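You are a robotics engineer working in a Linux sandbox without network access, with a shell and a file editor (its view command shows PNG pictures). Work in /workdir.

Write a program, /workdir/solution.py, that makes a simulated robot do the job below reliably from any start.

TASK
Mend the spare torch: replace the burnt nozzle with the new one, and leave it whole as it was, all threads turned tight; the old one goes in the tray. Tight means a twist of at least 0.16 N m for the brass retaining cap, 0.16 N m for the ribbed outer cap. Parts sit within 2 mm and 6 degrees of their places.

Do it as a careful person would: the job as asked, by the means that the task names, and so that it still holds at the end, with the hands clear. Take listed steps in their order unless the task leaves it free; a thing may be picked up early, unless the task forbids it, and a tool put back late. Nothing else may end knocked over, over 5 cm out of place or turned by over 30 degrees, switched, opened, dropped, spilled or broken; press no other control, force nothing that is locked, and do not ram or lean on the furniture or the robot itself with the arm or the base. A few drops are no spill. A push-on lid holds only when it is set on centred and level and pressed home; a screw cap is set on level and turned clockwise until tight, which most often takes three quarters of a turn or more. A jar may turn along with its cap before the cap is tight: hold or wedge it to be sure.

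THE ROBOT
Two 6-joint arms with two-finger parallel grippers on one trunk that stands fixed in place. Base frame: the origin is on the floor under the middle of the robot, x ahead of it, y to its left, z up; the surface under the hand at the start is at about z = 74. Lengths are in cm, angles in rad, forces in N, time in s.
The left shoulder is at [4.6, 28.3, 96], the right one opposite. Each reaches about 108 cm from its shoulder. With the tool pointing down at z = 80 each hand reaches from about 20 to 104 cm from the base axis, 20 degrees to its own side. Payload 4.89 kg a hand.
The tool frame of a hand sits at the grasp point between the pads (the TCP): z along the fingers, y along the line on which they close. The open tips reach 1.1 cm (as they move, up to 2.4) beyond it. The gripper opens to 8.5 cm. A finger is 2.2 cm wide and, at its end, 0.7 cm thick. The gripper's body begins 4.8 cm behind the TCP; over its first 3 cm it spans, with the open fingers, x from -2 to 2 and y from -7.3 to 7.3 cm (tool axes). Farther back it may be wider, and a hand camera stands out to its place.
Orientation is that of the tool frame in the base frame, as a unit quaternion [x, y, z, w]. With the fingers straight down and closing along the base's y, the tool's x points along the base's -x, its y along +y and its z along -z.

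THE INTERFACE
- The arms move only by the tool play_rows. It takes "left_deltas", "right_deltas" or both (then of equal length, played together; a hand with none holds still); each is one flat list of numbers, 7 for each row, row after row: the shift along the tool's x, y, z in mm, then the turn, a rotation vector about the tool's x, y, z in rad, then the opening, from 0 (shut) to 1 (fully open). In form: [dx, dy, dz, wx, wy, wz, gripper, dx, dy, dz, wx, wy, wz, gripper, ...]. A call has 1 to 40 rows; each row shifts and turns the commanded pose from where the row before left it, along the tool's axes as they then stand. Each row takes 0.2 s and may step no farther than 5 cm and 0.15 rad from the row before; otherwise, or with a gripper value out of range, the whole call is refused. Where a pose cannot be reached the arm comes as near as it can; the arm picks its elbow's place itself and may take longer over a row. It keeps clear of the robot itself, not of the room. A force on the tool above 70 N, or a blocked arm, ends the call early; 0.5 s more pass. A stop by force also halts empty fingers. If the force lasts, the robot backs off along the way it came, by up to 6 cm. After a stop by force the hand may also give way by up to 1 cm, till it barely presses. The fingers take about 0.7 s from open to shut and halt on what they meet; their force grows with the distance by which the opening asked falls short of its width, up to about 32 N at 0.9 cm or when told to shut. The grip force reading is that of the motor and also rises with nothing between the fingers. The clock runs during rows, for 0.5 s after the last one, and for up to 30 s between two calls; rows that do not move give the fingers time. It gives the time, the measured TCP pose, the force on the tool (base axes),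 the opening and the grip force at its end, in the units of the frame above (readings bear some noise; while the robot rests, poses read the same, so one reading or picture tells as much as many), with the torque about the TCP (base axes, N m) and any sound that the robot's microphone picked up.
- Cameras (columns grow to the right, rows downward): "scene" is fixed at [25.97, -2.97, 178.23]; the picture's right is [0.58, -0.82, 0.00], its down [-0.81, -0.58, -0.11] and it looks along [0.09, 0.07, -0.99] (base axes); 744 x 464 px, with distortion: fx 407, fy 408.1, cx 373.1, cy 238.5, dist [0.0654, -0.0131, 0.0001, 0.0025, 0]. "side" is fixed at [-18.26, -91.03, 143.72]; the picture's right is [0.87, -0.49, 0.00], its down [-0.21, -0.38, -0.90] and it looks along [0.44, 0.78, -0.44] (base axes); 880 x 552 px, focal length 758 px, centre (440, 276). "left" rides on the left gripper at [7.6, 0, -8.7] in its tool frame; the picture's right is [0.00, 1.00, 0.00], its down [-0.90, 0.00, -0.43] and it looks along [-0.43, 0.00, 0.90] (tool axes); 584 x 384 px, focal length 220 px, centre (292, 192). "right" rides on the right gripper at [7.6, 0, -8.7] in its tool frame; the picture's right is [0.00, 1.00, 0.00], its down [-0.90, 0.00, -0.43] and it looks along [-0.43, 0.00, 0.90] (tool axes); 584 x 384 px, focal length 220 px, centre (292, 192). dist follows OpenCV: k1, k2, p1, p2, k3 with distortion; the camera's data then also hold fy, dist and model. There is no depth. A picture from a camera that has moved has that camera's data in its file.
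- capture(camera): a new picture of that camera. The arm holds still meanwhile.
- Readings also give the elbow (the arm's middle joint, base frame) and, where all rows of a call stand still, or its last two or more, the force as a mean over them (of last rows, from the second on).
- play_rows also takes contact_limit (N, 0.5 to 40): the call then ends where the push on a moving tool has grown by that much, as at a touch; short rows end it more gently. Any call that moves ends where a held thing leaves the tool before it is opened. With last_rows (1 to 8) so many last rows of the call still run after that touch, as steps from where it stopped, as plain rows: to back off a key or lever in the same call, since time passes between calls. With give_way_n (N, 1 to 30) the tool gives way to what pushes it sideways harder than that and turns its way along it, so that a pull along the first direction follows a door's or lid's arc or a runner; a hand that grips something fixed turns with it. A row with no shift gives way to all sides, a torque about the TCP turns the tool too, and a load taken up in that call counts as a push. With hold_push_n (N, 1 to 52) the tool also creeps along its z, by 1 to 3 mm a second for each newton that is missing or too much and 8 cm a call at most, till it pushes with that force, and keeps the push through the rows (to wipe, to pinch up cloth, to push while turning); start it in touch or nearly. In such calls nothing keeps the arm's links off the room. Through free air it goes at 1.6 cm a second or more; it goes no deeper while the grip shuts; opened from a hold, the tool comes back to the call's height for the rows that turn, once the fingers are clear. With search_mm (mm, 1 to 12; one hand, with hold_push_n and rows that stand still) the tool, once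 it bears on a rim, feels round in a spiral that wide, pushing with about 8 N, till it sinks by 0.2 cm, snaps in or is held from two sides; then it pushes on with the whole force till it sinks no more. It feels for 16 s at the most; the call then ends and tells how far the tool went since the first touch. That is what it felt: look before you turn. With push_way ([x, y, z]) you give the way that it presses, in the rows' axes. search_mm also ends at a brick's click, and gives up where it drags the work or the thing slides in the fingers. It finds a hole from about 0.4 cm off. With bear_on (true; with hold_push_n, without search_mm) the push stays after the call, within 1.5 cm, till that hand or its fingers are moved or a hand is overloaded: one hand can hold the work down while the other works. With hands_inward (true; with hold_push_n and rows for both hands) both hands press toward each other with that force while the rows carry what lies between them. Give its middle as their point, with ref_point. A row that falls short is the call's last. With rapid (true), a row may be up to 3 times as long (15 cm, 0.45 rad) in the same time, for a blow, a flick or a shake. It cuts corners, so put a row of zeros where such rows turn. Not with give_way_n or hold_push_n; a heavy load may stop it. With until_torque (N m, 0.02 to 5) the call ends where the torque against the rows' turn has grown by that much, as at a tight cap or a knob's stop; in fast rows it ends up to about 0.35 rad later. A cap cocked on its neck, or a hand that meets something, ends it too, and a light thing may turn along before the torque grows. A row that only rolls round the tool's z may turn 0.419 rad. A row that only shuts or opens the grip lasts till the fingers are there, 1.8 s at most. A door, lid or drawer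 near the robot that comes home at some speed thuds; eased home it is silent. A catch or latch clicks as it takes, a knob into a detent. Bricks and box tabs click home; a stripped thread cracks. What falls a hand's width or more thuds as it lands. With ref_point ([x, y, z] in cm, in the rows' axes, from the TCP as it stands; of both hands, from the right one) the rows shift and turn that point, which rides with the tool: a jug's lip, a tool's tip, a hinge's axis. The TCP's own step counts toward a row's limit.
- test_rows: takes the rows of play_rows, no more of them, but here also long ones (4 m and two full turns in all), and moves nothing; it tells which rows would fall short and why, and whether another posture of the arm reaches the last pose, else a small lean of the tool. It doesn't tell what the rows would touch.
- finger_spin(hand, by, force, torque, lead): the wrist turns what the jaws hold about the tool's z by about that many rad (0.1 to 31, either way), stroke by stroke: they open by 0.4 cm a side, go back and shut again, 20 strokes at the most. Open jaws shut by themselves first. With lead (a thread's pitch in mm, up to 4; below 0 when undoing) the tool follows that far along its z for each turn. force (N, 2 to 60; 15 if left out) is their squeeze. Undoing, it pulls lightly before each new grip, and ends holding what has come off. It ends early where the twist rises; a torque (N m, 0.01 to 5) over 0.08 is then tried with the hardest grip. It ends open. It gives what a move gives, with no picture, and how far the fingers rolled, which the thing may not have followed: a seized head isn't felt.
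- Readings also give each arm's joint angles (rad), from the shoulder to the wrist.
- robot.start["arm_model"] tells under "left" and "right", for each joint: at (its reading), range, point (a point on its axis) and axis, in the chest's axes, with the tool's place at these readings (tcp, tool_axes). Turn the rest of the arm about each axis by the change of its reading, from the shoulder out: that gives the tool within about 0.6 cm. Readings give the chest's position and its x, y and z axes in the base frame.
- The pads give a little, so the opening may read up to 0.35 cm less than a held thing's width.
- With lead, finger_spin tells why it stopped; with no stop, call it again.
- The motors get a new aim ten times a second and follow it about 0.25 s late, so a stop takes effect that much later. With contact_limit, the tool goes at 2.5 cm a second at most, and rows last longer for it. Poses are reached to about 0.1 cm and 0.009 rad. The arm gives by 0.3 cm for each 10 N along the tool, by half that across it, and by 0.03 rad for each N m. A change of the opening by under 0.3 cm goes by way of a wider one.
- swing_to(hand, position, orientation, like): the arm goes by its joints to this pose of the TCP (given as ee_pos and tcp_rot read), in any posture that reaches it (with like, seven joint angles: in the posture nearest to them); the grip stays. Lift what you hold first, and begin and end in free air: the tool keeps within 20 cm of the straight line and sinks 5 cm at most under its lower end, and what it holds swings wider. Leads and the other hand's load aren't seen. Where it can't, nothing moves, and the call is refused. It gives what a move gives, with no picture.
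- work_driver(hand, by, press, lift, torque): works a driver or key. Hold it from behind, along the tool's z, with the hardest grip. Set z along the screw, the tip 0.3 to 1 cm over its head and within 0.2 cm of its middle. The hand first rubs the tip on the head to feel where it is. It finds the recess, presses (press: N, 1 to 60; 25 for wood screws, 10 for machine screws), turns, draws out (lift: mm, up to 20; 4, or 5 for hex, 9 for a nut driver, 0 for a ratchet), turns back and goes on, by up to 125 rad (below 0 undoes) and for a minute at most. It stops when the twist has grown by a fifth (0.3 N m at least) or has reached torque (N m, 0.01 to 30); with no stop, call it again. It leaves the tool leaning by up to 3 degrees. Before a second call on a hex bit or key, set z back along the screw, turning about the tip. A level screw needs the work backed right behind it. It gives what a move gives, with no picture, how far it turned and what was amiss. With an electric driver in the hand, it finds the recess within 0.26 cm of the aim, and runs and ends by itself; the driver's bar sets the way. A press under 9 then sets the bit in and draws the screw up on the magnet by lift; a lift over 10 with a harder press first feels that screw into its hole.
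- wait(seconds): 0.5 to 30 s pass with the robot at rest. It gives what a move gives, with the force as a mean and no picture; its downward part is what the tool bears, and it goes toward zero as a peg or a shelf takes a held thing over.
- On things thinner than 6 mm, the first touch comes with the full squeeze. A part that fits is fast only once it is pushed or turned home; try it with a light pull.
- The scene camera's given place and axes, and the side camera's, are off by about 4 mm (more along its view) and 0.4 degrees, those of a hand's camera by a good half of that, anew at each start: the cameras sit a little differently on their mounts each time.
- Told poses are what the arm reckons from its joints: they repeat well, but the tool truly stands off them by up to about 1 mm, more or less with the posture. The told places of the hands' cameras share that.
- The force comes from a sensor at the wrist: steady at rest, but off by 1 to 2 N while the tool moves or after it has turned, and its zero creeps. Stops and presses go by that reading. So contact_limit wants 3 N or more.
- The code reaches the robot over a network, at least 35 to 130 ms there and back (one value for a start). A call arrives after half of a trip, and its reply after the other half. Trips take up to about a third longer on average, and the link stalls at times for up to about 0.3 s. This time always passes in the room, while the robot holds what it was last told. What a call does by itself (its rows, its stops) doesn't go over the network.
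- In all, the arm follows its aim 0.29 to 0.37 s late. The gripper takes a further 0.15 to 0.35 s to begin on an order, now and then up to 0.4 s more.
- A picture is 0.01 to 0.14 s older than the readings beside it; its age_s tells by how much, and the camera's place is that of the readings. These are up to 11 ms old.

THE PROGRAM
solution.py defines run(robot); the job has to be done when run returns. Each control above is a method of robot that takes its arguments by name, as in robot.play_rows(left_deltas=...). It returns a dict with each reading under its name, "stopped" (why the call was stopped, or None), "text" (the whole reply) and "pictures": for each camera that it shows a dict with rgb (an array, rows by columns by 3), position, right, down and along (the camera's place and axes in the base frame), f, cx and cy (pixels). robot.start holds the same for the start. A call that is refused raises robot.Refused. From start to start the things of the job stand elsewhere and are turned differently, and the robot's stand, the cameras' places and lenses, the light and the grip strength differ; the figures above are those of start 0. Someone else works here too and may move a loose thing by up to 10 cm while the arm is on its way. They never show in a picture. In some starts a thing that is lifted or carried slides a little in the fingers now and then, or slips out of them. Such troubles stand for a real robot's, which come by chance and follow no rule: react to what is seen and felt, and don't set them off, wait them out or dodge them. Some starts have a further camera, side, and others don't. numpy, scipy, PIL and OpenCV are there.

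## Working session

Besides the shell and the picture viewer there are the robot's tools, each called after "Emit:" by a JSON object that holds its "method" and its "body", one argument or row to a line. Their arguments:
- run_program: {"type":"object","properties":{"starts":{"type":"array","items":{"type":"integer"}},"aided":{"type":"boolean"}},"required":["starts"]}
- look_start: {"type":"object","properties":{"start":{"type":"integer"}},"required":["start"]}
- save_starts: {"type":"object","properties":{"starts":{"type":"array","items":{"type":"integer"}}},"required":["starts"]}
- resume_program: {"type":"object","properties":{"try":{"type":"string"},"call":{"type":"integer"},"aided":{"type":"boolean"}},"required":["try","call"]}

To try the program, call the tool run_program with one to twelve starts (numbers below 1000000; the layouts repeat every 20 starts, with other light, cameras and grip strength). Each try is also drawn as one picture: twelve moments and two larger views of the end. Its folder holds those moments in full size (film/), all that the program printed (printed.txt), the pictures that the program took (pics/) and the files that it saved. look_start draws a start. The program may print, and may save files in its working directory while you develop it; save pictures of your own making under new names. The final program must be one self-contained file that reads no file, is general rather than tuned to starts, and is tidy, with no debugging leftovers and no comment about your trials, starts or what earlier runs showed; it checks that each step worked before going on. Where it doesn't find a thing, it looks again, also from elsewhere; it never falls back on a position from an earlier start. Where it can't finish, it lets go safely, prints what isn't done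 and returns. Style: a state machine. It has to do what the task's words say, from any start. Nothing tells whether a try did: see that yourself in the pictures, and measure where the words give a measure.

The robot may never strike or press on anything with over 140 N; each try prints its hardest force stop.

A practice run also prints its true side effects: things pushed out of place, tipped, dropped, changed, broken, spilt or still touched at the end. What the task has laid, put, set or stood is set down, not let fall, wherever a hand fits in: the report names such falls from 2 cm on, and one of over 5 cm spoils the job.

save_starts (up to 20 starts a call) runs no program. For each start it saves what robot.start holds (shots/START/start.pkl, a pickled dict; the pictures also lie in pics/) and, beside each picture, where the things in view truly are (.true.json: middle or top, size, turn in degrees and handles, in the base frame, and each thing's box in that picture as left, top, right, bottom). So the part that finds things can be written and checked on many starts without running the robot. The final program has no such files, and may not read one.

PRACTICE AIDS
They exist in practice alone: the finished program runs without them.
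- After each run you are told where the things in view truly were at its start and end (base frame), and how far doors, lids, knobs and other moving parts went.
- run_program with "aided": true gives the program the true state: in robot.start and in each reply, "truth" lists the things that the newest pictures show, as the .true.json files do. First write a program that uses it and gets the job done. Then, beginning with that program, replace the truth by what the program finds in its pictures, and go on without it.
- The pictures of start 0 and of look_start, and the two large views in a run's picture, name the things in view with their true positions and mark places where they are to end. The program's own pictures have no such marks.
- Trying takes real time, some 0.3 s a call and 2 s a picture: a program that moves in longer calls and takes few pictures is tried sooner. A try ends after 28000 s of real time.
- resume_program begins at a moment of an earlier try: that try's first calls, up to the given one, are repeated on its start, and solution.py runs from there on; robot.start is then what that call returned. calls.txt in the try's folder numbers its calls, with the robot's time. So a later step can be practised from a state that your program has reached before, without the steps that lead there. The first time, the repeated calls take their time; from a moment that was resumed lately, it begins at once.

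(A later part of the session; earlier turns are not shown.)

```bash
cd /workdir; sed -n 120,440p src/p1.py; cat src/p2.py
```

```text
OUTER = Part("ribbed outer cap", "black", (((2.6, 0), (2.58, 4.2), (2.4, 5.3), (2.05, 6.45)),),
             4.2, 1.5, 6.63, 14.03, 1.57, True)
TORCH_HEIGHT = SHIELD.seat + SHIELD.height
ELECTRODE_HEIGHT = 12.5  # of its tip over the table
COLUMN_RADIUS = 3.2


@dataclass(frozen=True)
class Slab:
    """A flat rectangular thing."""
    name: str
    ink: str
    size: tuple
    height: float
    floor: float  # height of the face that a part may rest on


BASE = Slab("torch", "blue", (10.0, 12.4), 2.4, 2.4)
TRAY = Slab("tray", "yellow", (14.0, 11.0), 2.8, 0.4)
BOARD = Slab("peg board", "grey", (13.0, 9.0), 0.5, 0.5)
LEAFLET_HEIGHT = 27.5
PEG_OFFSET, PEG_RADIUS, PEG_SHOULDER, PEG_HEIGHT = 2.75, 1.15, 1.3, 2.1
UPRIGHT = 0.17  # the tilt up to which a part counts as standing


@dataclass
class Pose:
    """Where a part is: its middle, the direction from foot to tip, and how well the pictures agree."""
    middle: np.ndarray
    axis: np.ndarray
    match: float = 1.0

    @property
    def tilt(self):
        return float(np.arccos(np.clip(self.axis[2], -1, 1)))

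    @property
    def heading(self):
        return float(np.arctan2(self.axis[1], self.axis[0]))

    def across(self):
        """Two unit vectors square to the axis, the second one level."""
        level = heading(self.heading + np.pi / 2)
        return np.array([np.cross(level, self.axis), level])


def surface(part, pose):
    """Points on the rings of each convex piece of the part."""
    angles = np.arange(32) * np.pi / 16
    circle = np.c_[np.cos(angles), np.sin(angles)] @ pose.across()
    return [np.vstack([pose.middle + r * circle + (h - part.height / 2) * pose.axis for r, h in piece])
            for piece in part.shape]


def rest_height(part, tilt):
    """How high the part's middle is over its lowest point."""
    return max(r * abs(np.sin(tilt)) - (h - part.height / 2) * np.cos(tilt) for piece in part.shape for r, h in piece)


# ---------------------------------------------------------------- seeing

class View:
    """A picture of the hand's camera, with its colours taken relative to the bench's wood."""

    def __init__(self, picture, opening, mount, wood=None):
        self.picture, self.inks = picture, {}
        self.focal = picture["f"]
        self.centre = np.array([picture["cx"], picture["cy"]]) - 0.5
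        self.remount(mount)
        red, green, blue = cv2.split(np.log(cv2.GaussianBlur(np.float32(picture["rgb"]), (0, 0), 0.6) + 8))
        tone = np.dstack([red - green, green - blue, green])
        pixels = tone[:200:3, ::3].reshape(-1, 3)
        self.wood = np.median(pixels, 0) if wood is None else wood
        for _ in range(3):
            alike = np.abs(pixels[:, :2] - self.wood[:2]).max(1) < 0.08
            if alike.sum() > 300:
                self.wood = np.median(pixels[alike], 0)
        self.tone = tone - self.wood
        row, column = np.indices(green.shape)
        between_fingers = (np.abs(column - self.centre[0]) < 9.7 * opening - 22) & (row < 315)
        self.sight = np.pad(np.uint8((row < 195 + 2 * opening) | between_fingers)[2:-2, 2:-2], 2)

    def remount(self, mount):
        """Correct the camera's told place by a shift and a turn in its own axes."""
        axes = np.column_stack([self.picture[key] for key in ("right", "down", "along")])
        self.origin = np.asarray(self.picture["position"]) + axes @ mount[:3]
        self.axes = axes @ turn(mount[3:])

    def project(self, points):
        local = (points - self.origin) @ self.axes
        return local[..., :2] / np.maximum(local[..., 2:], 0.5) * self.focal + self.centre

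    def scale(self, point):
        """Pixels per cm at a point."""
        return self.focal / max((point - self.origin) @ self.axes[:, 2], 0.5)

    def hide(self, points):
        """Disregard what lies behind the hull of these points."""
        cv2.fillConvexPoly(self.sight, cv2.convexHull(np.int32(self.project(points))), 0)

    def shows(self, pixels):
        """Which pixels lie inside the picture, clear of the gripper and not hidden."""
        index = np.clip(np.int32(pixels + 0.5), 0, np.array(self.sight.shape[::-1]) - 1)
        return self.sight[index[..., 1], index[..., 0]] > 0

    def ink(self, name):
        if name not in self.inks:
            ink = np.float32(INKS[name](*cv2.split(self.tone)))
            if name in SHINY:  # glare takes the colour from flat faces, so a bright streak beside the ink counts too
                light = np.float32(self.tone @ (0.6, 0, 1))
                streaks = cv2.morphologyEx(np.maximum(light, 0.05), cv2.MORPH_TOPHAT, disc(5))
                glare = ramp(streaks, 0.1, 0.22) * ramp(cv2.dilate(ink, disc(5)), 0.6, 0.9)
                ink = cv2.morphologyEx(np.maximum(ink, glare), cv2.MORPH_CLOSE, disc(1))
            elif name == "black":  # its sheen looks grey
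                filled = cv2.morphologyEx(ink, cv2.MORPH_CLOSE, disc(15))
                ink = np.maximum(ink, np.minimum(filled, 1 - self.ink("wood")))
            elif name == "ceramic":  # only small patches count that are cooler than what is around them, bore and all
                warmth = np.float32(self.tone @ (1, 1, 0))
                around = cv2.morphologyEx(cv2.GaussianBlur(warmth, (0, 0), 1.5), cv2.MORPH_CLOSE, disc(18))
                cool = ramp((around - warmth) / np.maximum(around + 0.22, 0.2), 0.2, 0.8)
                ink *= cv2.dilate(self.ink("blue"), disc(3)) < 0.5  # blue blurs into wood by way of grey
                ink = cv2.morphologyEx(cool * cv2.dilate(ink, disc(3)), cv2.MORPH_CLOSE, disc(7))
            self.inks[name] = ink
        return self.inks[name]

    def read(self, name, pixels):
        """An ink at a table of pixels."""
        return cv2.remap(self.ink(name), np.float32(pixels), None, cv2.INTER_LINEAR)

    def sample(self, name, points):
        """An ink at a table of points, and whether each is in sight."""
        pixels = self.project(points)
        shown = self.shows(pixels)
        return self.read(name, pixels) * shown, shown


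def find_bore(view, guess, reach):
    """The pixel of the dark bore in the shield's flat tip, within reach of a guess."""
    red = np.float32(view.picture["rgb"][..., 0]) + 10
    pixel, scale = view.project(guess), view.scale(guess)
    soft = cv2.GaussianBlur(np.log(red), (0, 0), 0.12 * scale)
    grid = np.float32(np.dstack(np.meshgrid(np.arange(red.shape[1]), np.arange(red.shape[0]))))
    around = view.project(guess + 0.42 * np.array([heading(k * np.pi / 4) for k in range(8)])) - pixel
    ring = np.min([cv2.remap(soft, np.float32(grid + step), None, cv2.INTER_LINEAR) for step in around], 0)
    coppery = cv2.GaussianBlur(view.ink("copper"), (0, 0), 0.6 * scale) > 0.2
    depth = (ring - soft) * coppery * (apart(grid, pixel) < reach * scale)
    best = np.unravel_index(depth.argmax(), depth.shape)
    if depth[best] < 0.15:
        return None
    light, dark, pixel = np.exp(ring[best]), np.exp(soft[best]), grid[best]
    for _ in range(3):
        weight = np.clip((light - red) / (light - dark) - 0.15, 0, 0.7) * (apart(grid, pixel) < 0.4 * scale)
        pixel = np.tensordot(weight, grid, 2) / weight.sum()
    return pixel


def fit_mount(sightings, tip, slack):
    """The torch's tip, whose height is known to within slack, and the camera's mounting error."""
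    def misses(x):
        for view, _ in sightings:
            view.remount(x[3:])
        pixels = [(view.project(x[:3]) - pixel) / 0.3 for view, pixel in sightings]
        return np.concatenate(pixels + [[(x[2] - tip[2]) / slack], x[3:6] / 0.3, x[6:] / 0.006])

    fit = least_squares(misses, np.r_[tip, np.zeros(6)], loss="soft_l1", f_scale=2.0, x_scale=[1] * 6 + [0.02] * 3)
    return fit.x[:3], fit.x[3:], 0.3 * np.median(np.abs(fit.fun[:-7]))


def plan_view(views, ink, z):
    """An ink over the bench's cells at height z, a layer for each view, masked where it is out of sight."""
    values, shown = zip(*(view.sample(ink, CELLS + z * UP) for view in views))
    return np.ma.array(values, mask=np.logical_not(shown))


def box_distance(points, place, size):
    """Distance in plan view from the edge of a rectangle at (x, y, z, yaw), negative inside."""
    x, y = points[..., 0] - place[..., 0], points[..., 1] - place[..., 1]
    cos, sin, half = np.cos(place[..., 3]), np.sin(place[..., 3]), np.asarray(size) / 2
    along, across = np.abs(x * cos + y * sin) - half[..., 0], np.abs(y * cos - x * sin) - half[..., 1]
    return np.hypot(np.maximum(along, 0), np.maximum(across, 0)) + np.minimum(np.maximum(along, across), 0)


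def slab_match(views, slab, place, gap):
    """Ink just inside less ink just outside the slab's outline; place is (x, y, top, yaw)."""
    along = np.linspace(-0.8, 0.8, 20)
    edges, normals = [], []
    for k in range(4):
        normal, tangent = heading(place[3] + k * np.pi / 2), heading(place[3] + (k + 1) * np.pi / 2)
        edges.append(place[:3] + normal * slab.size[k % 2] / 2 + np.outer(along, tangent) * slab.size[1 - k % 2] / 2)
        normals.append([normal])
    edges, normals = np.array(edges), np.array(normals)
    total = count = 0
    for view, share in product(views, (0.4, 1.0)):
        wall_in_sight = ((view.origin - edges) * normals).sum(-1, keepdims=True) > 0
        rim = edges - wall_in_sight * slab.height * UP
        inner, inner_shown = view.sample(slab.ink, rim - normals * gap * share)
        outer, outer_shown = view.sample(slab.ink, rim + normals * gap * share)
        shown = inner_shown & outer_shown
        total, count = total + (inner - outer) * shown, count + shown
    return np.mean(total / np.maximum(count, 1))


def find_slab(views, slab, table):
    """The slab's place as (x, y, top, yaw), or None if the views don't show it."""
    top = table + slab.height
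    ink = np.float32(plan_view(views, slab.ink, top).mean(0).filled(0))
    patch, trials = CELLS[:57, :57] - CELLS[28, 28], []
    for yaw in np.arange(18) * np.pi / 18:
        edge = box_distance(patch, np.array([0, 0, 0, yaw]), slab.size)
        score = cv2.filter2D(ink, -1, np.float32(-np.sign(edge) * (np.abs(edge) < 1.4)))
        trials.append((score.max(), *CELLS.reshape(-1, 3)[score.argmax(), :2], top, yaw))
    place = np.array(max(trials)[1:])

    def moved(x):
        return place + [x[0], x[1], 0, x[2] / 6]

    for gap in (1.2, 0.5, 0.2):
        simplex = np.vstack([np.zeros(3), gap * np.eye(3)])
        place = moved(minimize(lambda x: -slab_match(views, slab, moved(x), gap), np.zeros(3), method="Nelder-Mead",
                               options={"initial_simplex": simplex, "xatol": gap / 50, "fatol": 1e-3}).x)
    return place if slab_match(views, slab, place, 0.9) > 0.55 else None


def outline(view, part, pose):
    """Points along the part's silhouette, and the outward normals of their pixels."""
    points, normals, hulls = [], [], []
    for piece in surface(part, pose):
        corners = piece[cv2.convexHull(np.float32(view.project(piece)), returnPoints=False)[:, 0]]
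        pixels = view.project(corners)
        sides = np.roll(pixels, -1, 0) - pixels
        lengths = np.linalg.norm(sides, axis=1) + 1e-9
        outward = np.c_[sides[:, 1], -sides[:, 0]] / lengths[:, None]
        run = np.r_[0, np.cumsum(lengths)]
        where = np.interp(np.linspace(0, run[-1], 48, endpoint=False), run, np.arange(len(run)))
        side = where.astype(int)
        points.append(corners[side] + (where - side)[:, None] * (np.roll(corners, -1, 0) - corners)[side])
        normals.append(outward[side])
        hulls.append((outward, (outward * pixels).sum(1)))
    points, normals = np.vstack(points), np.vstack(normals)
    pixels = view.project(points)
    keep = view.shows(pixels)
    for outward, offsets in hulls:
        keep &= (pixels @ outward.T - offsets).max(1) > -0.05
    return points[keep], normals[keep]


def silhouette_match(views, part, pose):
    """Overlap (0 to 1) of the part's silhouette with its ink, over the views that show it."""
    overlaps = []
    for view in views:
        middle, scale = view.project(pose.middle), view.scale(pose.middle)
        if not view.shows(middle):
            continue
        step = (part.height + part.width) * scale / 64
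        mask = np.zeros((96, 96), np.uint8)
        for piece in surface(part, pose):
            corners = cv2.convexHull(np.float32((view.project(piece) - middle) / step + 48))
            cv2.fillConvexPoly(mask, np.int32(corners * 16), 1, shift=4)
        pixels = middle + step * (np.dstack(np.meshgrid(np.arange(96), np.arange(96))) - 48)
        near = (cv2.distanceTransform(1 - mask, cv2.DIST_L2, 3) < 10) & view.shows(pixels)
        ink = ramp(view.read(part.ink, pixels)[near], 0.25, 0.6)
        masks = (mask[near], cv2.erode(mask, disc(1))[near])  # blur may eat into the ink's edge
        overlaps.append(max((ink * mask).sum() / np.maximum(ink, mask).sum() for mask in masks))
    if len(overlaps) < min(2, len(views)):
        return 0.0
    return float(np.average(overlaps, weights=np.square(overlaps) + 1e-6))


def refine(views, part, pose, free, reaches):
    """Pull the silhouette onto the ink's edges; free counts the open ones of x, y, z, heading and tilt."""
    steps = np.linspace(-1, 1, 25)
    for reach in reaches:
        rows, gaps, weights = [], [], []
        across = pose.across()
        for view in views:
            points, normals = outline(view, part, pose)
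            if len(points) < 10:
                continue
            pixels = view.project(points)
            offsets = steps * max(reach * view.scale(pose.middle), 2.0)
            line = pixels[:, None] + offsets[:, None] * normals[:, None]
            fall = sum(np.sign(d) / 2 * view.read(part.ink, line - d * normals[:, None])
                       for d in (-1.8, -0.8, 0.8, 1.8))
            peak = (fall * (1 - 0.3 * steps ** 2)).argmax(1)
            height = fall[np.arange(len(peak)), peak]
            crest = np.clip(fall - 0.7 * height[:, None], 1e-9, None) * (np.abs(offsets - offsets[peak, None]) < 2)
            gaps.append((crest * offsets).sum(1) / crest.sum(1))
            weights.append(ramp(height, 0.15, 0.6) / (1 + (gaps[-1] / (0.4 * offsets[-1])) ** 2))
            motions = list(np.eye(3)) + [np.cross(axis, points - pose.middle) for axis in across]
            slopes = [((view.project(points + 0.01 * m) - pixels) * normals).sum(1) / 0.01 for m in motions[:free]]
            rows.append(np.column_stack(slopes + [np.ones(len(points))]))  # the last one takes up the edge's blur
        if not rows:
            break
        rows, gaps, weights = np.vstack(rows), np.concatenate(gaps), np.concatenate(weights)
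        damping = np.diag([20.0] * free + [0.1 * weights.sum() + 1])
        change = np.zeros(5)
        change[:free] = np.linalg.solve(rows.T * weights @ rows + damping, rows.T @ (weights * gaps))[:free]
        pose = Pose(pose.middle + change[:3], turn(change[3:] @ across) @ pose.axis)
    return Pose(pose.middle, pose.axis, silhouette_match(views, part, pose))


def fit_part(views, part, guess, levels):
    """The pose of a part near a guess of its middle, whichever way up it is; one that is at rest is preferred."""
    guess = at(guess, levels(guess).max() + part.height / 2)
    middle = refine(views, part, Pose(guess, UP), 3, (1.2, 1.0, 0.8)).middle
    axes = [UP, -UP] + [leaning(tilt, k * np.pi / 6) for tilt in {0.7, 1.2, part.lies, 2.3} for k in range(12)]
    trials = [refine(views, part, Pose(middle, axis), 3, (0.8,)) for axis in axes]
    trials = trials[:2] + sorted(trials[2:], key=lambda pose: -pose.match)[:7]
    fits = []
    for trial in trials:
        pose = refine(views, part, trial, 5, (0.7, 0.6, 0.5, 0.4, 0.3, 0.3, 0.25, 0.25))
        stable = min((0, part.lies, np.pi), key=lambda tilt: abs(tilt - pose.tilt))
        for tilt, bonus in [(stable, 0.02 * (stable == 0))] + [(pose.tilt, -0.03)] * (pose.tilt > UPRIGHT):
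            heights = levels(pose.middle) + rest_height(part, tilt)
            height = heights[np.abs(heights - pose.middle[2]).argmin()]
            if tilt != stable and pose.middle[2] > height + 0.3:  # it hangs on something
                height = pose.middle[2]
            fit = refine(views, part, Pose(at(pose.middle, height), leaning(tilt, pose.heading)), 2, (0.4, 0.3, 0.25))
            fits.append((fit.match + bonus, fit))
    return max(fits, key=lambda fit: fit[0])[1]


# ---------------------------------------------------------------- the bench

def distance_map(mask):
    """For each cell, how far it is to the nearest one outside the mask."""
    return CELL * cv2.distanceTransform(np.uint8(mask), cv2.DIST_L2, 5)


def peaks(score, least, spacing):
    """The cells where a score peaks, best first."""
    while score.max() > least:
        cell = CELLS.reshape(-1, 3)[score.argmax()]
        yield cell
        score = np.where(apart(CELLS, cell) < spacing, least, score)


def look_up(cells, points):
    index = np.clip(np.int32((points - CELLS[0, 0])[:, :2] / CELL + 0.5), 0, np.array(cells.shape) - 1)
    return cells[index[:, 0], index[:, 1]]


class Bench:
    """What is known about the bench top and the things on it."""

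    def __init__(self):
        self.table = 74.0
        self.slabs, self.parts, self.clutter = {}, {}, []
        self.eccentricity = np.zeros(2)  # of the torch's axis from the middle of its base
        self.inland = np.zeros(CELLS.shape[:2])  # how far each cell lies within the free bench top
        self.open_air = np.full(CELLS.shape[:2], np.inf)  # how far it is from the big strange things

    @property
    def axis(self):
        return self.slabs[BASE][:2] + self.eccentricity

    def seated(self, part, lift=0.0):
        """The middle of a part on the torch, raised by lift from its seat."""
        return at(self.axis, self.table + part.seat + part.height / 2 + lift)

    def column(self):
        """Points around the upright body of the torch."""
        rings = ((COLUMN_RADIUS, BASE.height), (COLUMN_RADIUS, 4.5), (2.9, 11.5), (2.3, TORCH_HEIGHT))
        return np.array([at(self.axis, self.table + h) + r * heading(k * np.pi / 8)
                         for r, h in rings for k in range(16)])

    def pegs(self):
        if BOARD not in self.slabs:
            return []
        place = self.slabs[BOARD]
        return [at(place, self.table + PEG_HEIGHT) + side * PEG_OFFSET * heading(place[3]) for side in (-1, 1)]

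    def levels(self, point):
        """The heights that a part with its middle over a point may rest on."""
        outside = {slab: box_distance(point, place, slab.size) for slab, place in self.slabs.items()}
        levels = [slab.floor for slab in outside if outside[slab] < 0.5] + [0] * int(min(outside.values()) > -1)
        return self.table + np.array(levels + [PEG_SHOULDER for peg in self.pegs() if apart(peg, point) < 1])

    def locate(self, views, slab):
        """Update a slab's place; tell whether the views show it."""
        place = find_slab(views, slab, self.table)
        if place is not None:
            self.slabs[slab] = place
        return place is not None

    def map_out(self, views):
        """Find the bench top, and the big strange things on it that the hand has to keep away from."""
        wood = (plan_view(views, "wood", self.table).max(0).filled(0) > 0.5) | (self.inland > 0)
        for slab, place in self.slabs.items():
            wood |= box_distance(CELLS, place, slab.size) < 1.0
        wood = cv2.morphologyEx(np.uint8(wood), cv2.MORPH_OPEN, np.ones((7, 7)))
        wood = cv2.morphologyEx(np.pad(wood, 21), cv2.MORPH_CLOSE, np.ones((21, 21)))[21:-21, 21:-21] > 0
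        strange = ~wood & (np.cumsum(wood, 0) > 0)
        self.inland = distance_map(np.pad(wood[1:-1, 1:-1], 1))
        self.open_air = distance_map(~strange) - distance_map(strange)

    def blocks(self, without):
        """The known things as upright blocks, one a row: x, y, top, yaw, length, width, rounding."""
        blocks = [(*self.axis, self.table + TORCH_HEIGHT, 0, 0, 0, COLUMN_RADIUS), (*self.slabs[BASE], *BASE.size, 0)]
        if TRAY in self.slabs:
            place = self.slabs[TRAY]
            for k in range(4):
                yaw = place[3] + k * np.pi / 2
                wall = place[:3] + heading(yaw) * (TRAY.size[k % 2] / 2 - 0.15)
                blocks.append((*wall, yaw, 0, TRAY.size[1 - k % 2], 0.2))
        if BOARD in self.slabs:
            blocks += [(*self.slabs[BOARD], *BOARD.size, 0)] + [(*peg, 0, 0, 0, PEG_RADIUS) for peg in self.pegs()]
        for part, pose in self.parts.items():
            if part is not without:
                top = pose.middle + rest_height(part, np.pi - pose.tilt) * UP
                blocks.append((*top, pose.heading, part.height * np.sin(pose.tilt), 0, part.radius))
        return np.array(blocks + [(*at(spot, self.table + 4), 0, 0, 0, 3) for spot in self.clutter])

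    def room_beneath(self, balls):
        return ((balls[:, 2] - balls[:, 3] - self.table) * balls[:, 4]).min()

    def room(self, balls, without):
        """The least gap between the hand's balls and anything on the bench but one part."""
        centres, radii, weights = balls[:, :3], balls[:, 3], balls[:, 4]
        bottoms = centres[:, 2] - radii
        blocks = self.blocks(without)[:, None]
        beside = box_distance(centres, blocks[..., :4], blocks[..., 4:6]) - blocks[..., 6] - radii
        known = np.maximum(beside, (bottoms - blocks[..., 2]) * weights)
        # Strange things are taken to be like the leaflet: tall, with upright sides and a front that leans back.
        # Only their footprint is known, so they get a wider berth higher up.
        heights = centres[:, 2] - self.table
        before_front = look_up(self.open_air, centres - np.outer(heights, (0.58, 0, 0)))
        around = np.maximum(look_up(self.open_air, centres), before_front) - 0.28 * heights
        strange = np.maximum(around, heights - LEAFLET_HEIGHT)
        return min(known.min(), (strange - 1.25 * radii + 0.8).min(), self.room_beneath(balls))

    def spots(self, part, shoulder):
        """Free places to set a part down, best first: roomy, far from the edge and handy for the arm."""
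        gap = np.min([box_distance(CELLS, block[:4], block[4:6]) - block[6] for block in self.blocks(part)], 0)
        gap = np.minimum(gap, box_distance(CELLS, self.slabs[TRAY], TRAY.size))
        merit = (2 * np.minimum(gap, 6.5) + 0.6 * np.minimum(self.inland, 16) + np.minimum(CELLS[..., 0] - 31, 0)
                 - 0.12 * apart(CELLS, self.axis) - 0.3 * np.maximum(np.abs(apart(CELLS, shoulder) - 54) - 16, 0))
        free = np.minimum(gap, self.inland - 2) > part.radius + 2
        return peaks(np.where(free, merit, -10), -10, 6)

    def is_bare(self, view, spot):
        wood = plan_view([view], "wood", self.table)[0][apart(CELLS, spot) < 3.5]
        return wood.count() > 0 and wood.mean() > 0.9

    def sightings(self, views, part, near):
        """Guesses of the part's middle from where its ink shows, the plainest and nearest first."""
        z = self.table + min(part.radius, part.height / 2)
        blur = 0.6 * part.radius / CELL
        layers = [np.float32(plan_view(views, part.ink, z + lift).min(0).filled(0)) for lift in (0, 2)]
        score = np.max([cv2.GaussianBlur(ink, (0, 0), blur) - cv2.GaussianBlur(ink, (0, 0), 3 * blur)
                        for ink in layers], 0)
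        for other, pose in self.parts.items():
            score[(apart(CELLS, pose.middle) < other.radius + 0.5) & (other is not part)] = 0
        for slab, place in self.slabs.items():
            if (part, slab) in ((BRASS, TRAY), (RING, BOARD)):  # these are of one colour
                score[box_distance(CELLS, place, slab.size) < 1] = 0
        score *= (score > 0.12) * (self.inland > 1.2) / (1 + apart(CELLS, near) / 25)
        return (at(cell, z) for cell in peaks(score, 0, part.width + 1))

    def in_tray(self, pose):
        inside = box_distance(pose.middle, self.slabs[TRAY], TRAY.size) < -1.0
        return inside and pose.middle[2] < self.table + TRAY.height
```

Emit:
{"method": "run_program", "body": {
  "starts": [2000,2001,2002,2003,2004,2005,2006,2007,2008,2009]
}}

```text
start 2000: the program ran to its end; ended at 592 s after 380 calls; force stops 0; side effects: none; picture: runs/036_start2000/film.png
truly, at the start (base frame, cm): new nozzle middle [37.8, 30.8, 75.6], turned -99.0 degrees; torch shield middle [38.0, 0.0, 86.9], turned -90.0 degrees; ribbed outer cap middle [38.0, 0.0, 83.9], turned -90.0 degrees; tip tray top [37.5, -20.9, 74.4], turned -106.0 degrees; torch leaflet middle [65.7, 5.8, 87.3], turned -78.0 degrees; tray middle [37.5, -20.9, 75.4], turned -106.0 degrees; spare torch head middle [38.0, 0.0, 79.6], turned -90.0 degrees; nozzle peg board middle [37.0, 20.6, 75.0], turned -98.0 degrees
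truly, at the end (base frame, cm): new nozzle middle [37.9, 0.0, 85.8], turned -143.0 degrees; torch shield middle [38.0, 0.0, 86.9], turned -88.0 degrees; ribbed outer cap middle [38.0, 0.0, 83.9], turned -22.0 degrees; burnt nozzle middle [37.5, -21.0, 76.0], turned -103.0 degrees; tip tray top [37.5, -20.9, 74.4], turned -106.0 degrees; tray middle [37.5, -20.9, 75.4], turned -106.0 degrees; black rest button middle [52.4, -48.8, 76.3], turned -90.0 degrees; brass locating pin middle [52.4, -54.2, 77.0], turned -90.0 degrees; blue heel post middle [57.8, -48.8, 76.7], turned -90.0 degrees; black rest button middle [57.8, -54.2, 76.3], turned -90.0 degrees; spare torch head middle [38.0, 0.0, 79.6], turned -90.0 degrees; black rest button middle [52.4, -59.6, 76.3], turned -90.0 degrees; post rack middle [60.5, -54.2, 74.9], turned -90.0 degrees; brass locating pin middle [57.8, -59.6, 77.0], turned -90.0 degrees; blue heel post middle [63.2, -54.2, 76.7], turned -90.0 degrees; red guide post middle [68.6, -48.8, 78.3], turned -90.0 degrees
The brass retaining cap took 3.00 turns and a twist of 0.29 N m.
The ribbed outer cap took 2.99 turns and a twist of 0.30 N m.
The torch has its new nozzle and is closed tight; the burnt nozzle is in the tray.

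start 2001: the program ran to its end; ended at 846 s after 525 calls; force stops 0; side effects: none; picture: runs/036_start2001/film.png
truly, at the start (base frame, cm): new nozzle middle [42.2, 13.1, 75.0], turned -146.0 degrees; torch shield middle [43.0, 0.0, 86.9], turned -90.0 degrees; ribbed outer cap middle [43.0, 0.0, 83.9], turned -90.0 degrees; tip tray top [45.5, -26.3, 74.4], turned -109.0 degrees; torch leaflet middle [67.9, -6.6, 87.3], turned -92.0 degrees; tray middle [45.5, -26.3, 75.4], turned -109.0 degrees; black rest button middle [57.4, -48.8, 76.3], turned -90.0 degrees; blue heel post middle [62.8, -48.8, 76.7], turned -90.0 degrees; red guide post middle [73.6, -48.8, 78.3], turned -90.0 degrees; nozzle peg board middle [43.0, 23.0, 75.0], turned -67.0 degrees; brass locating pin middle [57.4, -54.2, 77.0], turned -90.0 degrees; black rest button middle [62.8, -54.2, 76.3], turned -90.0 degrees; blue heel post middle [68.2, -54.2, 76.7], turned -90.0 degrees; post rack middle [65.5, -54.2, 74.9], turned -90.0 degrees; spare torch head middle [43.0, 0.0, 79.6], turned -90.0 degrees
truly, at the end (base frame, cm): new nozzle middle [43.0, -0.1, 85.8], turned 116.0 degrees; torch shield middle [42.9, 0.0, 86.9], turned -130.0 degrees; ribbed outer cap middle [43.0, 0.0, 83.9], turned -42.0 degrees; burnt nozzle middle [45.5, -26.4, 76.0], turned -105.0 degrees; tip tray top [45.5, -26.3, 74.4], turned -109.0 degrees; tray middle [45.5, -26.3, 75.4], turned -109.0 degrees; black rest button middle [57.4, -48.8, 76.3], turned -90.0 degrees; brass locating pin middle [57.4, -54.2, 77.0], turned -90.0 degrees; blue heel post middle [62.8, -48.8, 76.7], turned -90.0 degrees; black rest button middle [62.8, -54.2, 76.3], turned -90.0 degrees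; black rest button middle [57.4, -59.6, 76.3], turned -90.0 degrees; post rack middle [65.5, -54.2, 74.9], turned -90.0 degrees; brass locating pin middle [62.8, -59.6, 77.0], turned -90.0 degrees; blue heel post middle [68.2, -54.2, 76.7], turned -90.0 degrees; red guide post middle [73.6, -48.8, 78.3], turned -90.0 degrees; blue heel post middle [68.2, -59.6, 76.7], turned -90.0 degrees
The torch shield is not in the fingers as it should be.
The torch shield is not in the fingers as it should be.
The brass retaining cap took 3.02 turns and a twist of 0.30 N m.
The ribbed outer cap took 2.98 turns and a twist of 0.28 N m.
The torch has its new nozzle and is closed tight; the burnt nozzle is in the tray.

start 2002: the program ran to its end; ended at 673 s after 437 calls; force stops 0; side effects: none; picture: runs/036_start2002/film.png
truly, at the start (base frame, cm): new nozzle middle [44.7, 8.3, 75.6], turned -55.0 degrees; torch shield middle [38.0, -5.0, 86.9], turned -90.0 degrees; ribbed outer cap middle [38.0, -5.0, 83.9], turned -90.0 degrees; tip tray top [40.5, -25.3, 74.4], turned -82.0 degrees; torch leaflet middle [65.4, 1.4, 87.3], turned -77.0 degrees; nozzle peg board middle [37.0, 12.9, 75.0], turned -91.0 degrees; tray middle [40.5, -25.3, 75.4], turned -82.0 degrees; spare torch head middle [38.0, -5.0, 79.6], turned -90.0 degrees; black rest button middle [52.4, -53.8, 76.3], turned -90.0 degrees; blue heel post middle [57.8, -53.8, 76.7], turned -90.0 degrees
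truly, at the end (base frame, cm): new nozzle middle [38.0, -5.1, 85.8], turned -71.0 degrees; torch shield middle [38.0, -5.0, 86.9], turned -89.0 degrees; ribbed outer cap middle [38.0, -5.0, 83.9], turned -41.0 degrees; burnt nozzle middle [40.6, -25.4, 76.0], turned -100.0 degrees; tip tray top [40.5, -25.3, 74.4], turned -82.0 degrees; tray middle [40.5, -25.3, 75.4], turned -82.0 degrees; black rest button middle [52.4, -53.8, 76.3], turned -90.0 degrees; blue heel post middle [57.8, -53.8, 76.7], turned -90.0 degrees; brass locating pin middle [52.4, -59.2, 77.0], turned -90.0 degrees; black rest button middle [57.8, -59.2, 76.3], turned -90.0 degrees; spare torch head middle [38.0, -5.0, 79.6], turned -90.0 degrees; black rest button middle [52.4, -64.6, 76.3], turned -90.0 degrees; post rack middle [60.5, -59.2, 74.9], turned -90.0 degrees; blue heel post middle [63.2, -59.2, 76.7], turned -90.0 degrees; brass locating pin middle [57.8, -64.6, 77.0], turned -90.0 degrees; red guide post middle [68.6, -53.8, 78.3], turned -90.0 degrees
The brass retaining cap took 3.01 turns and a twist of 0.25 N m.
The ribbed outer cap took 2.99 turns and a twist of 0.25 N m.
The torch has its new nozzle and is closed tight; the burnt nozzle is in the tray.

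start 2003: the program ran to its end; ended at 726 s after 461 calls; force stops 0; side effects: none; picture: runs/036_start2003/film.png
truly, at the start (base frame, cm): new nozzle middle [40.4, 21.7, 75.0], turned -62.0 degrees; torch shield middle [38.0, 5.0, 86.9], turned -90.0 degrees; ribbed outer cap middle [38.0, 5.0, 83.9], turned -90.0 degrees; tip tray top [36.5, -18.2, 74.4], turned -85.0 degrees; torch leaflet middle [64.0, -0.8, 87.3], turned -85.0 degrees; red guide post middle [68.6, -43.8, 78.3], turned -90.0 degrees; tray middle [36.5, -18.2, 75.4], turned -85.0 degrees; blue heel post middle [57.8, -43.8, 76.7], turned -90.0 degrees; black rest button middle [52.4, -43.8, 76.3], turned -90.0 degrees; nozzle peg board middle [41.9, 30.1, 75.0], turned -105.0 degrees; spare torch head middle [38.0, 5.0, 79.6], turned -90.0 degrees; blue heel post middle [63.2, -49.2, 76.7], turned -90.0 degrees; black rest button middle [57.8, -49.2, 76.3], turned -90.0 degrees; brass locating pin middle [52.4, -49.2, 77.0], turned -90.0 degrees; post rack middle [60.5, -49.2, 74.9], turned -90.0 degrees
truly, at the end (base frame, cm): new nozzle middle [37.9, 5.0, 85.8], turned 42.0 degrees; torch shield middle [38.0, 5.0, 86.9], turned -82.0 degrees; ribbed outer cap middle [38.0, 5.0, 83.9], turned -42.0 degrees; burnt nozzle middle [36.5, -18.4, 76.0], turned -108.0 degrees; tip tray top [36.5, -18.2, 74.4], turned -85.0 degrees; tray middle [36.5, -18.2, 75.4], turned -85.0 degrees; black rest button middle [52.4, -43.8, 76.3], turned -90.0 degrees; brass locating pin middle [52.4, -49.2, 77.0], turned -90.0 degrees; blue heel post middle [57.8, -43.8, 76.7], turned -90.0 degrees; black rest button middle [52.4, -54.6, 76.3], turned -90.0 degrees; black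 rest button middle [57.8, -49.2, 76.3], turned -90.0 degrees; post rack middle [60.5, -49.2, 74.9], turned -90.0 degrees; brass locating pin middle [57.8, -54.6, 77.0], turned -90.0 degrees; spare torch head middle [38.0, 5.0, 79.6], turned -90.0 degrees; blue heel post middle [63.2, -49.2, 76.7], turned -90.0 degrees; red guide post middle [68.6, -43.8, 78.3], turned -90.0 degrees
The new nozzle is not in the fingers as it should be.
The new nozzle is not in the fingers as it should be.
The brass retaining cap took 2.98 turns and a twist of 0.28 N m.
The ribbed outer cap took 2.98 turns and a twist of 0.29 N m.
The torch has its new nozzle and is closed tight; the burnt nozzle is in the tray.

start 2004: the program ran to its end; ended at 700 s after 439 calls; force stops 0; side effects: none; picture: runs/036_start2004/film.png
truly, at the start (base frame, cm): new nozzle middle [41.3, 11.0, 76.1], turned 148.0 degrees; torch shield middle [48.0, -10.0, 86.9], turned -90.0 degrees; ribbed outer cap middle [48.0, -10.0, 83.9], turned -90.0 degrees; tip tray top [42.1, -28.6, 74.4], turned -65.0 degrees; torch leaflet middle [71.8, -11.4, 87.3], turned -74.0 degrees; tray middle [42.1, -28.6, 75.4], turned -65.0 degrees; spare torch head middle [48.0, -10.0, 79.6], turned -90.0 degrees; nozzle peg board middle [42.3, 11.3, 75.0], turned -86.0 degrees; black rest button middle [62.4, -58.8, 76.3], turned -90.0 degrees; blue heel post middle [67.8, -58.8, 76.7], turned -90.0 degrees; red guide post middle [78.6, -58.8, 78.3], turned -90.0 degrees
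truly, at the end (base frame, cm): new nozzle middle [48.0, -10.0, 85.8], turned -39.0 degrees; torch shield middle [48.0, -10.0, 86.9], turned -87.0 degrees; ribbed outer cap middle [48.0, -10.0, 83.9], turned -42.0 degrees; burnt nozzle middle [42.2, -28.6, 76.0], turned -103.0 degrees; tip tray top [42.1, -28.6, 74.4], turned -65.0 degrees; tray middle [42.1, -28.6, 75.4], turned -65.0 degrees; black rest button middle [62.4, -58.8, 76.3], turned -90.0 degrees; spare torch head middle [48.0, -10.0, 79.6], turned -90.0 degrees; brass locating pin middle [62.4, -64.2, 77.0], turned -90.0 degrees; blue heel post middle [67.8, -58.8, 76.7], turned -90.0 degrees; black rest button middle [67.8, -64.2, 76.3], turned -90.0 degrees; black rest button middle [62.4, -69.6, 76.3], turned -90.0 degrees
The brass retaining cap took 3.01 turns and a twist of 0.28 N m.
The ribbed outer cap took 2.98 turns and a twist of 0.26 N m.
The torch has its new nozzle and is closed tight; the burnt nozzle is in the tray.

start 2005: the program ran to its end; ended at 756 s after 479 calls; force stops 1, the hardest at 75 N; side effects: none; picture: runs/036_start2005/film.png
truly, at the start (base frame, cm): new nozzle middle [33.5, 12.6, 75.6], turned -145.0 degrees; torch shield middle [43.0, 0.0, 86.9], turned -90.0 degrees; ribbed outer cap middle [43.0, 0.0, 83.9], turned -90.0 degrees; tip tray top [36.2, -21.0, 74.4], turned -108.0 degrees; torch leaflet middle [62.8, 1.0, 87.3], turned -93.0 degrees; blue heel post middle [62.8, -48.8, 76.7], turned -90.0 degrees; red guide post middle [73.6, -48.8, 78.3], turned -90.0 degrees; black rest button middle [57.4, -48.8, 76.3], turned -90.0 degrees; nozzle peg board middle [42.0, 21.1, 75.0], turned -92.0 degrees
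truly, at the end (base frame, cm): new nozzle middle [43.0, -0.1, 85.8], turned -152.0 degrees; torch shield middle [43.0, 0.0, 86.9], turned -80.0 degrees; ribbed outer cap middle [43.0, 0.0, 83.9], turned -40.0 degrees; burnt nozzle middle [36.3, -21.1, 76.0], turned 164.0 degrees; tip tray top [36.2, -21.0, 74.4], turned -108.0 degrees; tray middle [36.2, -21.0, 75.4], turned -108.0 degrees; black rest button middle [57.4, -48.8, 76.3], turned -90.0 degrees; brass locating pin middle [57.4, -54.2, 77.0], turned -90.0 degrees; spare torch head middle [43.0, 0.0, 79.6], turned -90.0 degrees; blue heel post middle [62.8, -48.8, 76.7], turned -90.0 degrees; black rest button middle [57.4, -59.6, 76.3], turned -90.0 degrees; black rest button middle [62.8, -54.2, 76.3], turned -90.0 degrees
A move failed: stopped in row 2 (left hand): the force on the tool passed its limit at 75 N (the readings are from after the stop); the commanded pose is now the measured one
The brass retaining cap took 2.98 turns and a twist of 0.25 N m.
The torch shield is not in the fingers as it should be.
The ribbed outer cap took 2.98 turns and a twist of 0.23 N m.
The torch has its new nozzle and is closed tight; the burnt nozzle is in the tray.

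start 2006: the program ran to its end; ended at 709 s after 451 calls; force stops 0; side effects: none; picture: runs/036_start2006/film.png
truly, at the start (base frame, cm): new nozzle middle [27.9, 18.9, 75.0], turned -114.0 degrees; torch shield middle [38.0, -5.0, 86.9], turned -90.0 degrees; ribbed outer cap middle [38.0, -5.0, 83.9], turned -90.0 degrees; tip tray top [37.8, -31.1, 74.4], turned -94.0 degrees; blue heel post middle [57.8, -53.8, 76.7], turned -90.0 degrees; black rest button middle [52.4, -53.8, 76.3], turned -90.0 degrees; red guide post middle [68.6, -53.8, 78.3], turned -90.0 degrees; torch leaflet middle [63.6, -8.4, 87.3], turned -80.0 degrees; tray middle [37.8, -31.1, 75.4], turned -94.0 degrees; black rest button middle [57.8, -59.2, 76.3], turned -90.0 degrees; brass locating pin middle [52.4, -59.2, 77.0], turned -90.0 degrees; blue heel post middle [63.2, -59.2, 76.7], turned -90.0 degrees; post rack middle [60.5, -59.2, 74.9], turned -90.0 degrees; brass locating pin middle [57.8, -64.6, 77.0], turned -90.0 degrees; nozzle peg board middle [37.2, 14.3, 75.0], turned -104.0 degrees; black rest button middle [52.4, -64.6, 76.3], turned -90.0 degrees
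truly, at the end (base frame, cm): new nozzle middle [38.0, -5.0, 85.8], turned -38.0 degrees; torch shield middle [38.0, -5.0, 86.9], turned -87.0 degrees; ribbed outer cap middle [38.0, -5.0, 83.9], turned -36.0 degrees; burnt nozzle middle [37.9, -31.2, 76.0], turned -104.0 degrees; tip tray top [37.8, -31.1, 74.4], turned -94.0 degrees; tray middle [37.8, -31.1, 75.4], turned -94.0 degrees; black rest button middle [52.4, -53.8, 76.3], turned -90.0 degrees; brass locating pin middle [52.4, -59.2, 77.0], turned -90.0 degrees; blue heel post middle [57.8, -53.8, 76.7], turned -90.0 degrees; black rest button middle [52.4, -64.6, 76.3], turned -90.0 degrees; black rest button middle [57.8, -59.2, 76.3], turned -90.0 degrees; brass locating pin middle [57.8, -64.6, 77.0], turned -90.0 degrees; post rack middle [60.5, -59.2, 74.9], turned -90.0 degrees; blue heel post middle [63.2, -59.2, 76.7], turned -90.0 degrees; spare torch head middle [38.0, -5.0, 79.6], turned -90.0 degrees; red guide post middle [68.6, -53.8, 78.3], turned -90.0 degrees
The brass retaining cap took 3.00 turns and a twist of 0.29 N m.
The ribbed outer cap took 2.97 turns and a twist of 0.26 N m.
The torch has its new nozzle and is closed tight; the burnt nozzle is in the tray.

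start 2007: the program ran to its end; ended at 604 s after 386 calls; force stops 0; side effects: none; picture: runs/036_start2007/film.png
truly, at the start (base frame, cm): new nozzle middle [36.1, 31.5, 75.6], turned -147.0 degrees; torch shield middle [38.0, 0.0, 86.9], turned -90.0 degrees; ribbed outer cap middle [38.0, 0.0, 83.9], turned -90.0 degrees; tip tray top [43.1, -21.1, 74.4], turned -78.0 degrees; torch leaflet middle [66.5, -8.8, 87.3], turned -84.0 degrees; tray middle [43.1, -21.1, 75.4], turned -78.0 degrees; spare torch head middle [38.0, 0.0, 79.6], turned -90.0 degrees
truly, at the end (base frame, cm): new nozzle middle [38.0, 0.1, 85.8], turned 170.0 degrees; torch shield middle [38.0, 0.0, 86.9], turned -90.0 degrees; ribbed outer cap middle [38.0, 0.0, 83.9], turned -46.0 degrees; burnt nozzle middle [43.2, -21.1, 76.0], turned -100.0 degrees; tip tray top [43.1, -21.1, 74.4], turned -78.0 degrees; tray middle [43.1, -21.1, 75.4], turned -78.0 degrees; black rest button middle [52.4, -48.8, 76.3], turned -90.0 degrees; blue heel post middle [57.8, -48.8, 76.7], turned -90.0 degrees; brass locating pin middle [52.4, -54.2, 77.0], turned -90.0 degrees; black rest button middle [57.8, -54.2, 76.3], turned -90.0 degrees; black rest button middle [52.4, -59.6, 76.3], turned -90.0 degrees; post rack middle [60.5, -54.2, 74.9], turned -90.0 degrees; blue heel post middle [63.2, -54.2, 76.7], turned -90.0 degrees; red guide post middle [68.6, -48.8, 78.3], turned -90.0 degrees; torch leaflet middle [66.5, -8.8, 87.3], turned -84.0 degrees; brass locating pin middle [57.8, -59.6, 77.0], turned -90.0 degrees
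The brass retaining cap took 2.99 turns and a twist of 0.31 N m.
The ribbed outer cap took 2.99 turns and a twist of 0.31 N m.
The torch has its new nozzle and is closed tight; the burnt nozzle is in the tray.

start 2008: the program ran to its end; ended at 620 s after 398 calls; force stops 0; side effects: none; picture: runs/036_start2008/film.png
truly, at the start (base frame, cm): new nozzle middle [46.0, 29.8, 75.6], turned 94.0 degrees; torch shield middle [43.0, 0.0, 86.9], turned -90.0 degrees; ribbed outer cap middle [43.0, 0.0, 83.9], turned -90.0 degrees; tip tray top [39.1, -25.7, 74.4], turned -114.0 degrees; torch leaflet middle [68.5, -2.3, 87.3], turned -91.0 degrees; red guide post middle [73.6, -48.8, 78.3], turned -90.0 degrees; blue heel post middle [62.8, -48.8, 76.7], turned -90.0 degrees; black rest button middle [57.4, -48.8, 76.3], turned -90.0 degrees; tray middle [39.1, -25.7, 75.4], turned -114.0 degrees; nozzle peg board middle [45.1, 16.0, 75.0], turned -120.0 degrees; spare torch head middle [43.0, 0.0, 79.6], turned -90.0 degrees; blue heel post middle [68.2, -54.2, 76.7], turned -90.0 degrees; black rest button middle [62.8, -54.2, 76.3], turned -90.0 degrees
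truly, at the end (base frame, cm): new nozzle middle [43.0, -0.1, 85.8], turned 93.0 degrees; torch shield middle [43.0, 0.0, 86.9], turned -88.0 degrees; ribbed outer cap middle [43.0, 0.0, 83.9], turned -48.0 degrees; burnt nozzle middle [39.2, -25.8, 76.0], turned 167.0 degrees; tip tray top [39.1, -25.7, 74.4], turned -114.0 degrees; tray middle [39.1, -25.7, 75.4], turned -114.0 degrees; black rest button middle [57.4, -48.8, 76.3], turned -90.0 degrees; brass locating pin middle [57.4, -54.2, 77.0], turned -90.0 degrees; blue heel post middle [62.8, -48.8, 76.7], turned -90.0 degrees; black rest button middle [57.4, -59.6, 76.3], turned -90.0 degrees; black rest button middle [62.8, -54.2, 76.3], turned -90.0 degrees; brass locating pin middle [62.8, -59.6, 77.0], turned -90.0 degrees; post rack middle [65.5, -54.2, 74.9], turned -90.0 degrees; blue heel post middle [68.2, -54.2, 76.7], turned -90.0 degrees; spare torch head middle [43.0, 0.0, 79.6], turned -90.0 degrees; red guide post middle [73.6, -48.8, 78.3], turned -90.0 degrees
The swirl ring is not seen on its seat; setting the burnt nozzle back.
The brass retaining cap took 2.99 turns and a twist of 0.29 N m.
The ribbed outer cap took 2.99 turns and a twist of 0.32 N m.
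The torch has its new nozzle and is closed tight; the burnt nozzle is in the tray.

start 2009: the program ran to its end; ended at 595 s after 386 calls; force stops 0; side effects: none; picture: runs/036_start2009/film.png
truly, at the start (base frame, cm): new nozzle middle [31.5, 15.2, 75.6], turned -33.0 degrees; torch shield middle [43.0, -5.0, 86.9], turned -90.0 degrees; ribbed outer cap middle [43.0, -5.0, 83.9], turned -90.0 degrees; tip tray top [45.2, -28.9, 74.4], turned -89.0 degrees; torch leaflet middle [64.4, 2.9, 87.3], turned -92.0 degrees; tray middle [45.2, -28.9, 75.4], turned -89.0 degrees; black rest button middle [57.4, -53.8, 76.3], turned -90.0 degrees; blue heel post middle [62.8, -53.8, 76.7], turned -90.0 degrees; nozzle peg board middle [42.6, 13.1, 75.0], turned -117.0 degrees; red guide post middle [73.6, -53.8, 78.3], turned -90.0 degrees; brass locating pin middle [57.4, -59.2, 77.0], turned -90.0 degrees; black rest button middle [62.8, -59.2, 76.3], turned -90.0 degrees; blue heel post middle [68.2, -59.2, 76.7], turned -90.0 degrees; post rack middle [65.5, -59.2, 74.9], turned -90.0 degrees; black rest button middle [57.4, -64.6, 76.3], turned -90.0 degrees; brass locating pin middle [62.8, -64.6, 77.0], turned -90.0 degrees
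truly, at the end (base frame, cm): new nozzle middle [43.0, -5.0, 85.8], turned -53.0 degrees; torch shield middle [43.0, -5.0, 86.9], turned -89.0 degrees; ribbed outer cap middle [43.0, -5.0, 83.9], turned -55.0 degrees; burnt nozzle middle [45.3, -28.8, 76.0], turned -102.0 degrees; tip tray top [45.2, -28.9, 74.4], turned -89.0 degrees; tray middle [45.2, -28.9, 75.4], turned -89.0 degrees; black rest button middle [57.4, -53.8, 76.3], turned -90.0 degrees; blue heel post middle [62.8, -53.8, 76.7], turned -90.0 degrees; brass locating pin middle [57.4, -59.2, 77.0], turned -90.0 degrees; black rest button middle [62.8, -59.2, 76.3], turned -90.0 degrees; black rest button middle [57.4, -64.6, 76.3], turned -90.0 degrees; spare torch head middle [43.0, -5.0, 79.6], turned -90.0 degrees; post rack middle [65.5, -59.2, 74.9], turned -90.0 degrees; blue heel post middle [68.2, -59.2, 76.7], turned -90.0 degrees; brass locating pin middle [62.8, -64.6, 77.0], turned -90.0 degrees; red guide post middle [73.6, -53.8, 78.3], turned -90.0 degrees
The brass retaining cap took 2.99 turns and a twist of 0.31 N m.
The ribbed outer cap took 3.01 turns and a twist of 0.87 N m.
The torch has its new nozzle and is closed tight; the burnt nozzle is in the tray.
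```

```bash
cd /workdir; cp solution.py dev/final_036.py; cp -r src src_036; cat dev/audit.py dev/strip.py; python dev/audit.py '036_*'; grep -n -i "75 N\|passed its limit" runs/036_start2005/calls.txt | cut -c1-250; head -5 runs/036_start2005/calls.txt | cut -c1-250; tail -22 runs/036_start2009/calls.txt | cut -c1-220
```

```text
"""Crop of the picture taken over the freshly fitted new nozzle, for each run."""
import sys,glob,cv2,json,numpy as np
ims=[]
for r in sorted(sum((glob.glob(f'runs/{a}') for a in sys.argv[1:]),[])):
    fs=sorted(f for f in glob.glob(f'{r}/pics/*_left.png') if '/000_' not in f); js=[json.load(open(f[:-3]+'json')) for f in fs]
    def tcp(j):
        z=-0.43*np.array(j['down'])+0.9*np.array(j['along']); x=-0.9*np.array(j['down'])-0.43*np.array(j['along']); return j['position']-7.6*x+8.7*z
    T=np.array([tcp(j) for j in js]); k0=next(k for k in range(len(T)) if T[k,2]<88); ax=T[k0]
    ks=[k for k in range(k0+8,len(T)) if np.linalg.norm((T[k]-ax)[:2])<0.6 and abs(T[k,2]-92.3)<0.5]
    im=cv2.imread(fs[ks[-1]])[135:195,262:322]; im=cv2.resize(im,(128,128),interpolation=cv2.INTER_CUBIC)
    cv2.putText(im,r.split('start')[1],(2,14),0,0.5,(255,255,255),2); ims.append(im)
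while len(ims)%10: ims.append(0*ims[0])
cv2.imwrite('pics/m1.png',np.vstack([np.hstack(ims[k:k+10]) for k in range(0,len(ims),10)]))
import sys,glob,cv2,json,numpy as np,re
r=sys.argv[1]; t0,t1=float(sys.argv[2]),float(sys.argv[3]); cols=int(sys.argv[4]) if len(sys.argv)>4 else 6
caps=[(int(l.split()[0]),float(l.split()[1])) for l in open(f'runs/{r}/calls.txt') if 'capture' in l]
fs=sorted(f for f in glob.glob(f'runs/{r}/pics/*_left.png') if '/000_' not in f)
print(len(caps),len(fs))
ims=[]
for (n,t),f in zip(caps,fs):
    if t0<=t<=t1:
        j=json.load(open(f[:-3]+'json')); im=cv2.imread(f)[40:330,130:454]; im=cv2.resize(im,(216,193),interpolation=cv2.INTER_AREA)
        cv2.putText(im,f"{n} {t:.0f}s z{j['position'][2]:.0f}",(2,12),0,0.42,(0,0,255),1); ims.append(im)
ims=ims[:36]
while len(ims)%cols: ims.append(0*ims[0])
cv2.imwrite('pics/m1.png',np.vstack([np.hstack(ims[k:k+cols]) for k in range(0,len(ims),cols)]))
1 3.9 s play_rows
2 6.5 s play_rows
3 6.7 s capture
4 9.2 s play_rows
5 9.3 s capture
365 571.9 s play_rows
366 572.8 s play_rows
367 573.8 s play_rows
368 574.7 s play_rows
369 575.6 s play_rows
370 576.6 s play_rows
371 577.5 s play_rows
372 578.5 s play_rows
373 579.4 s play_rows
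374 580.4 s play_rows
375 582.1 s play_rows
376 583.9 s play_rows
377 585.2 s play_rows
378 587.8 s play_rows
379 588.0 s capture
380 588.1 s test_rows
381 589.7 s play_rows
382 589.8 s capture
383 589.9 s test_rows
384 591.9 s play_rows
385 592.0 s capture
386 594.7 s play_rows
```

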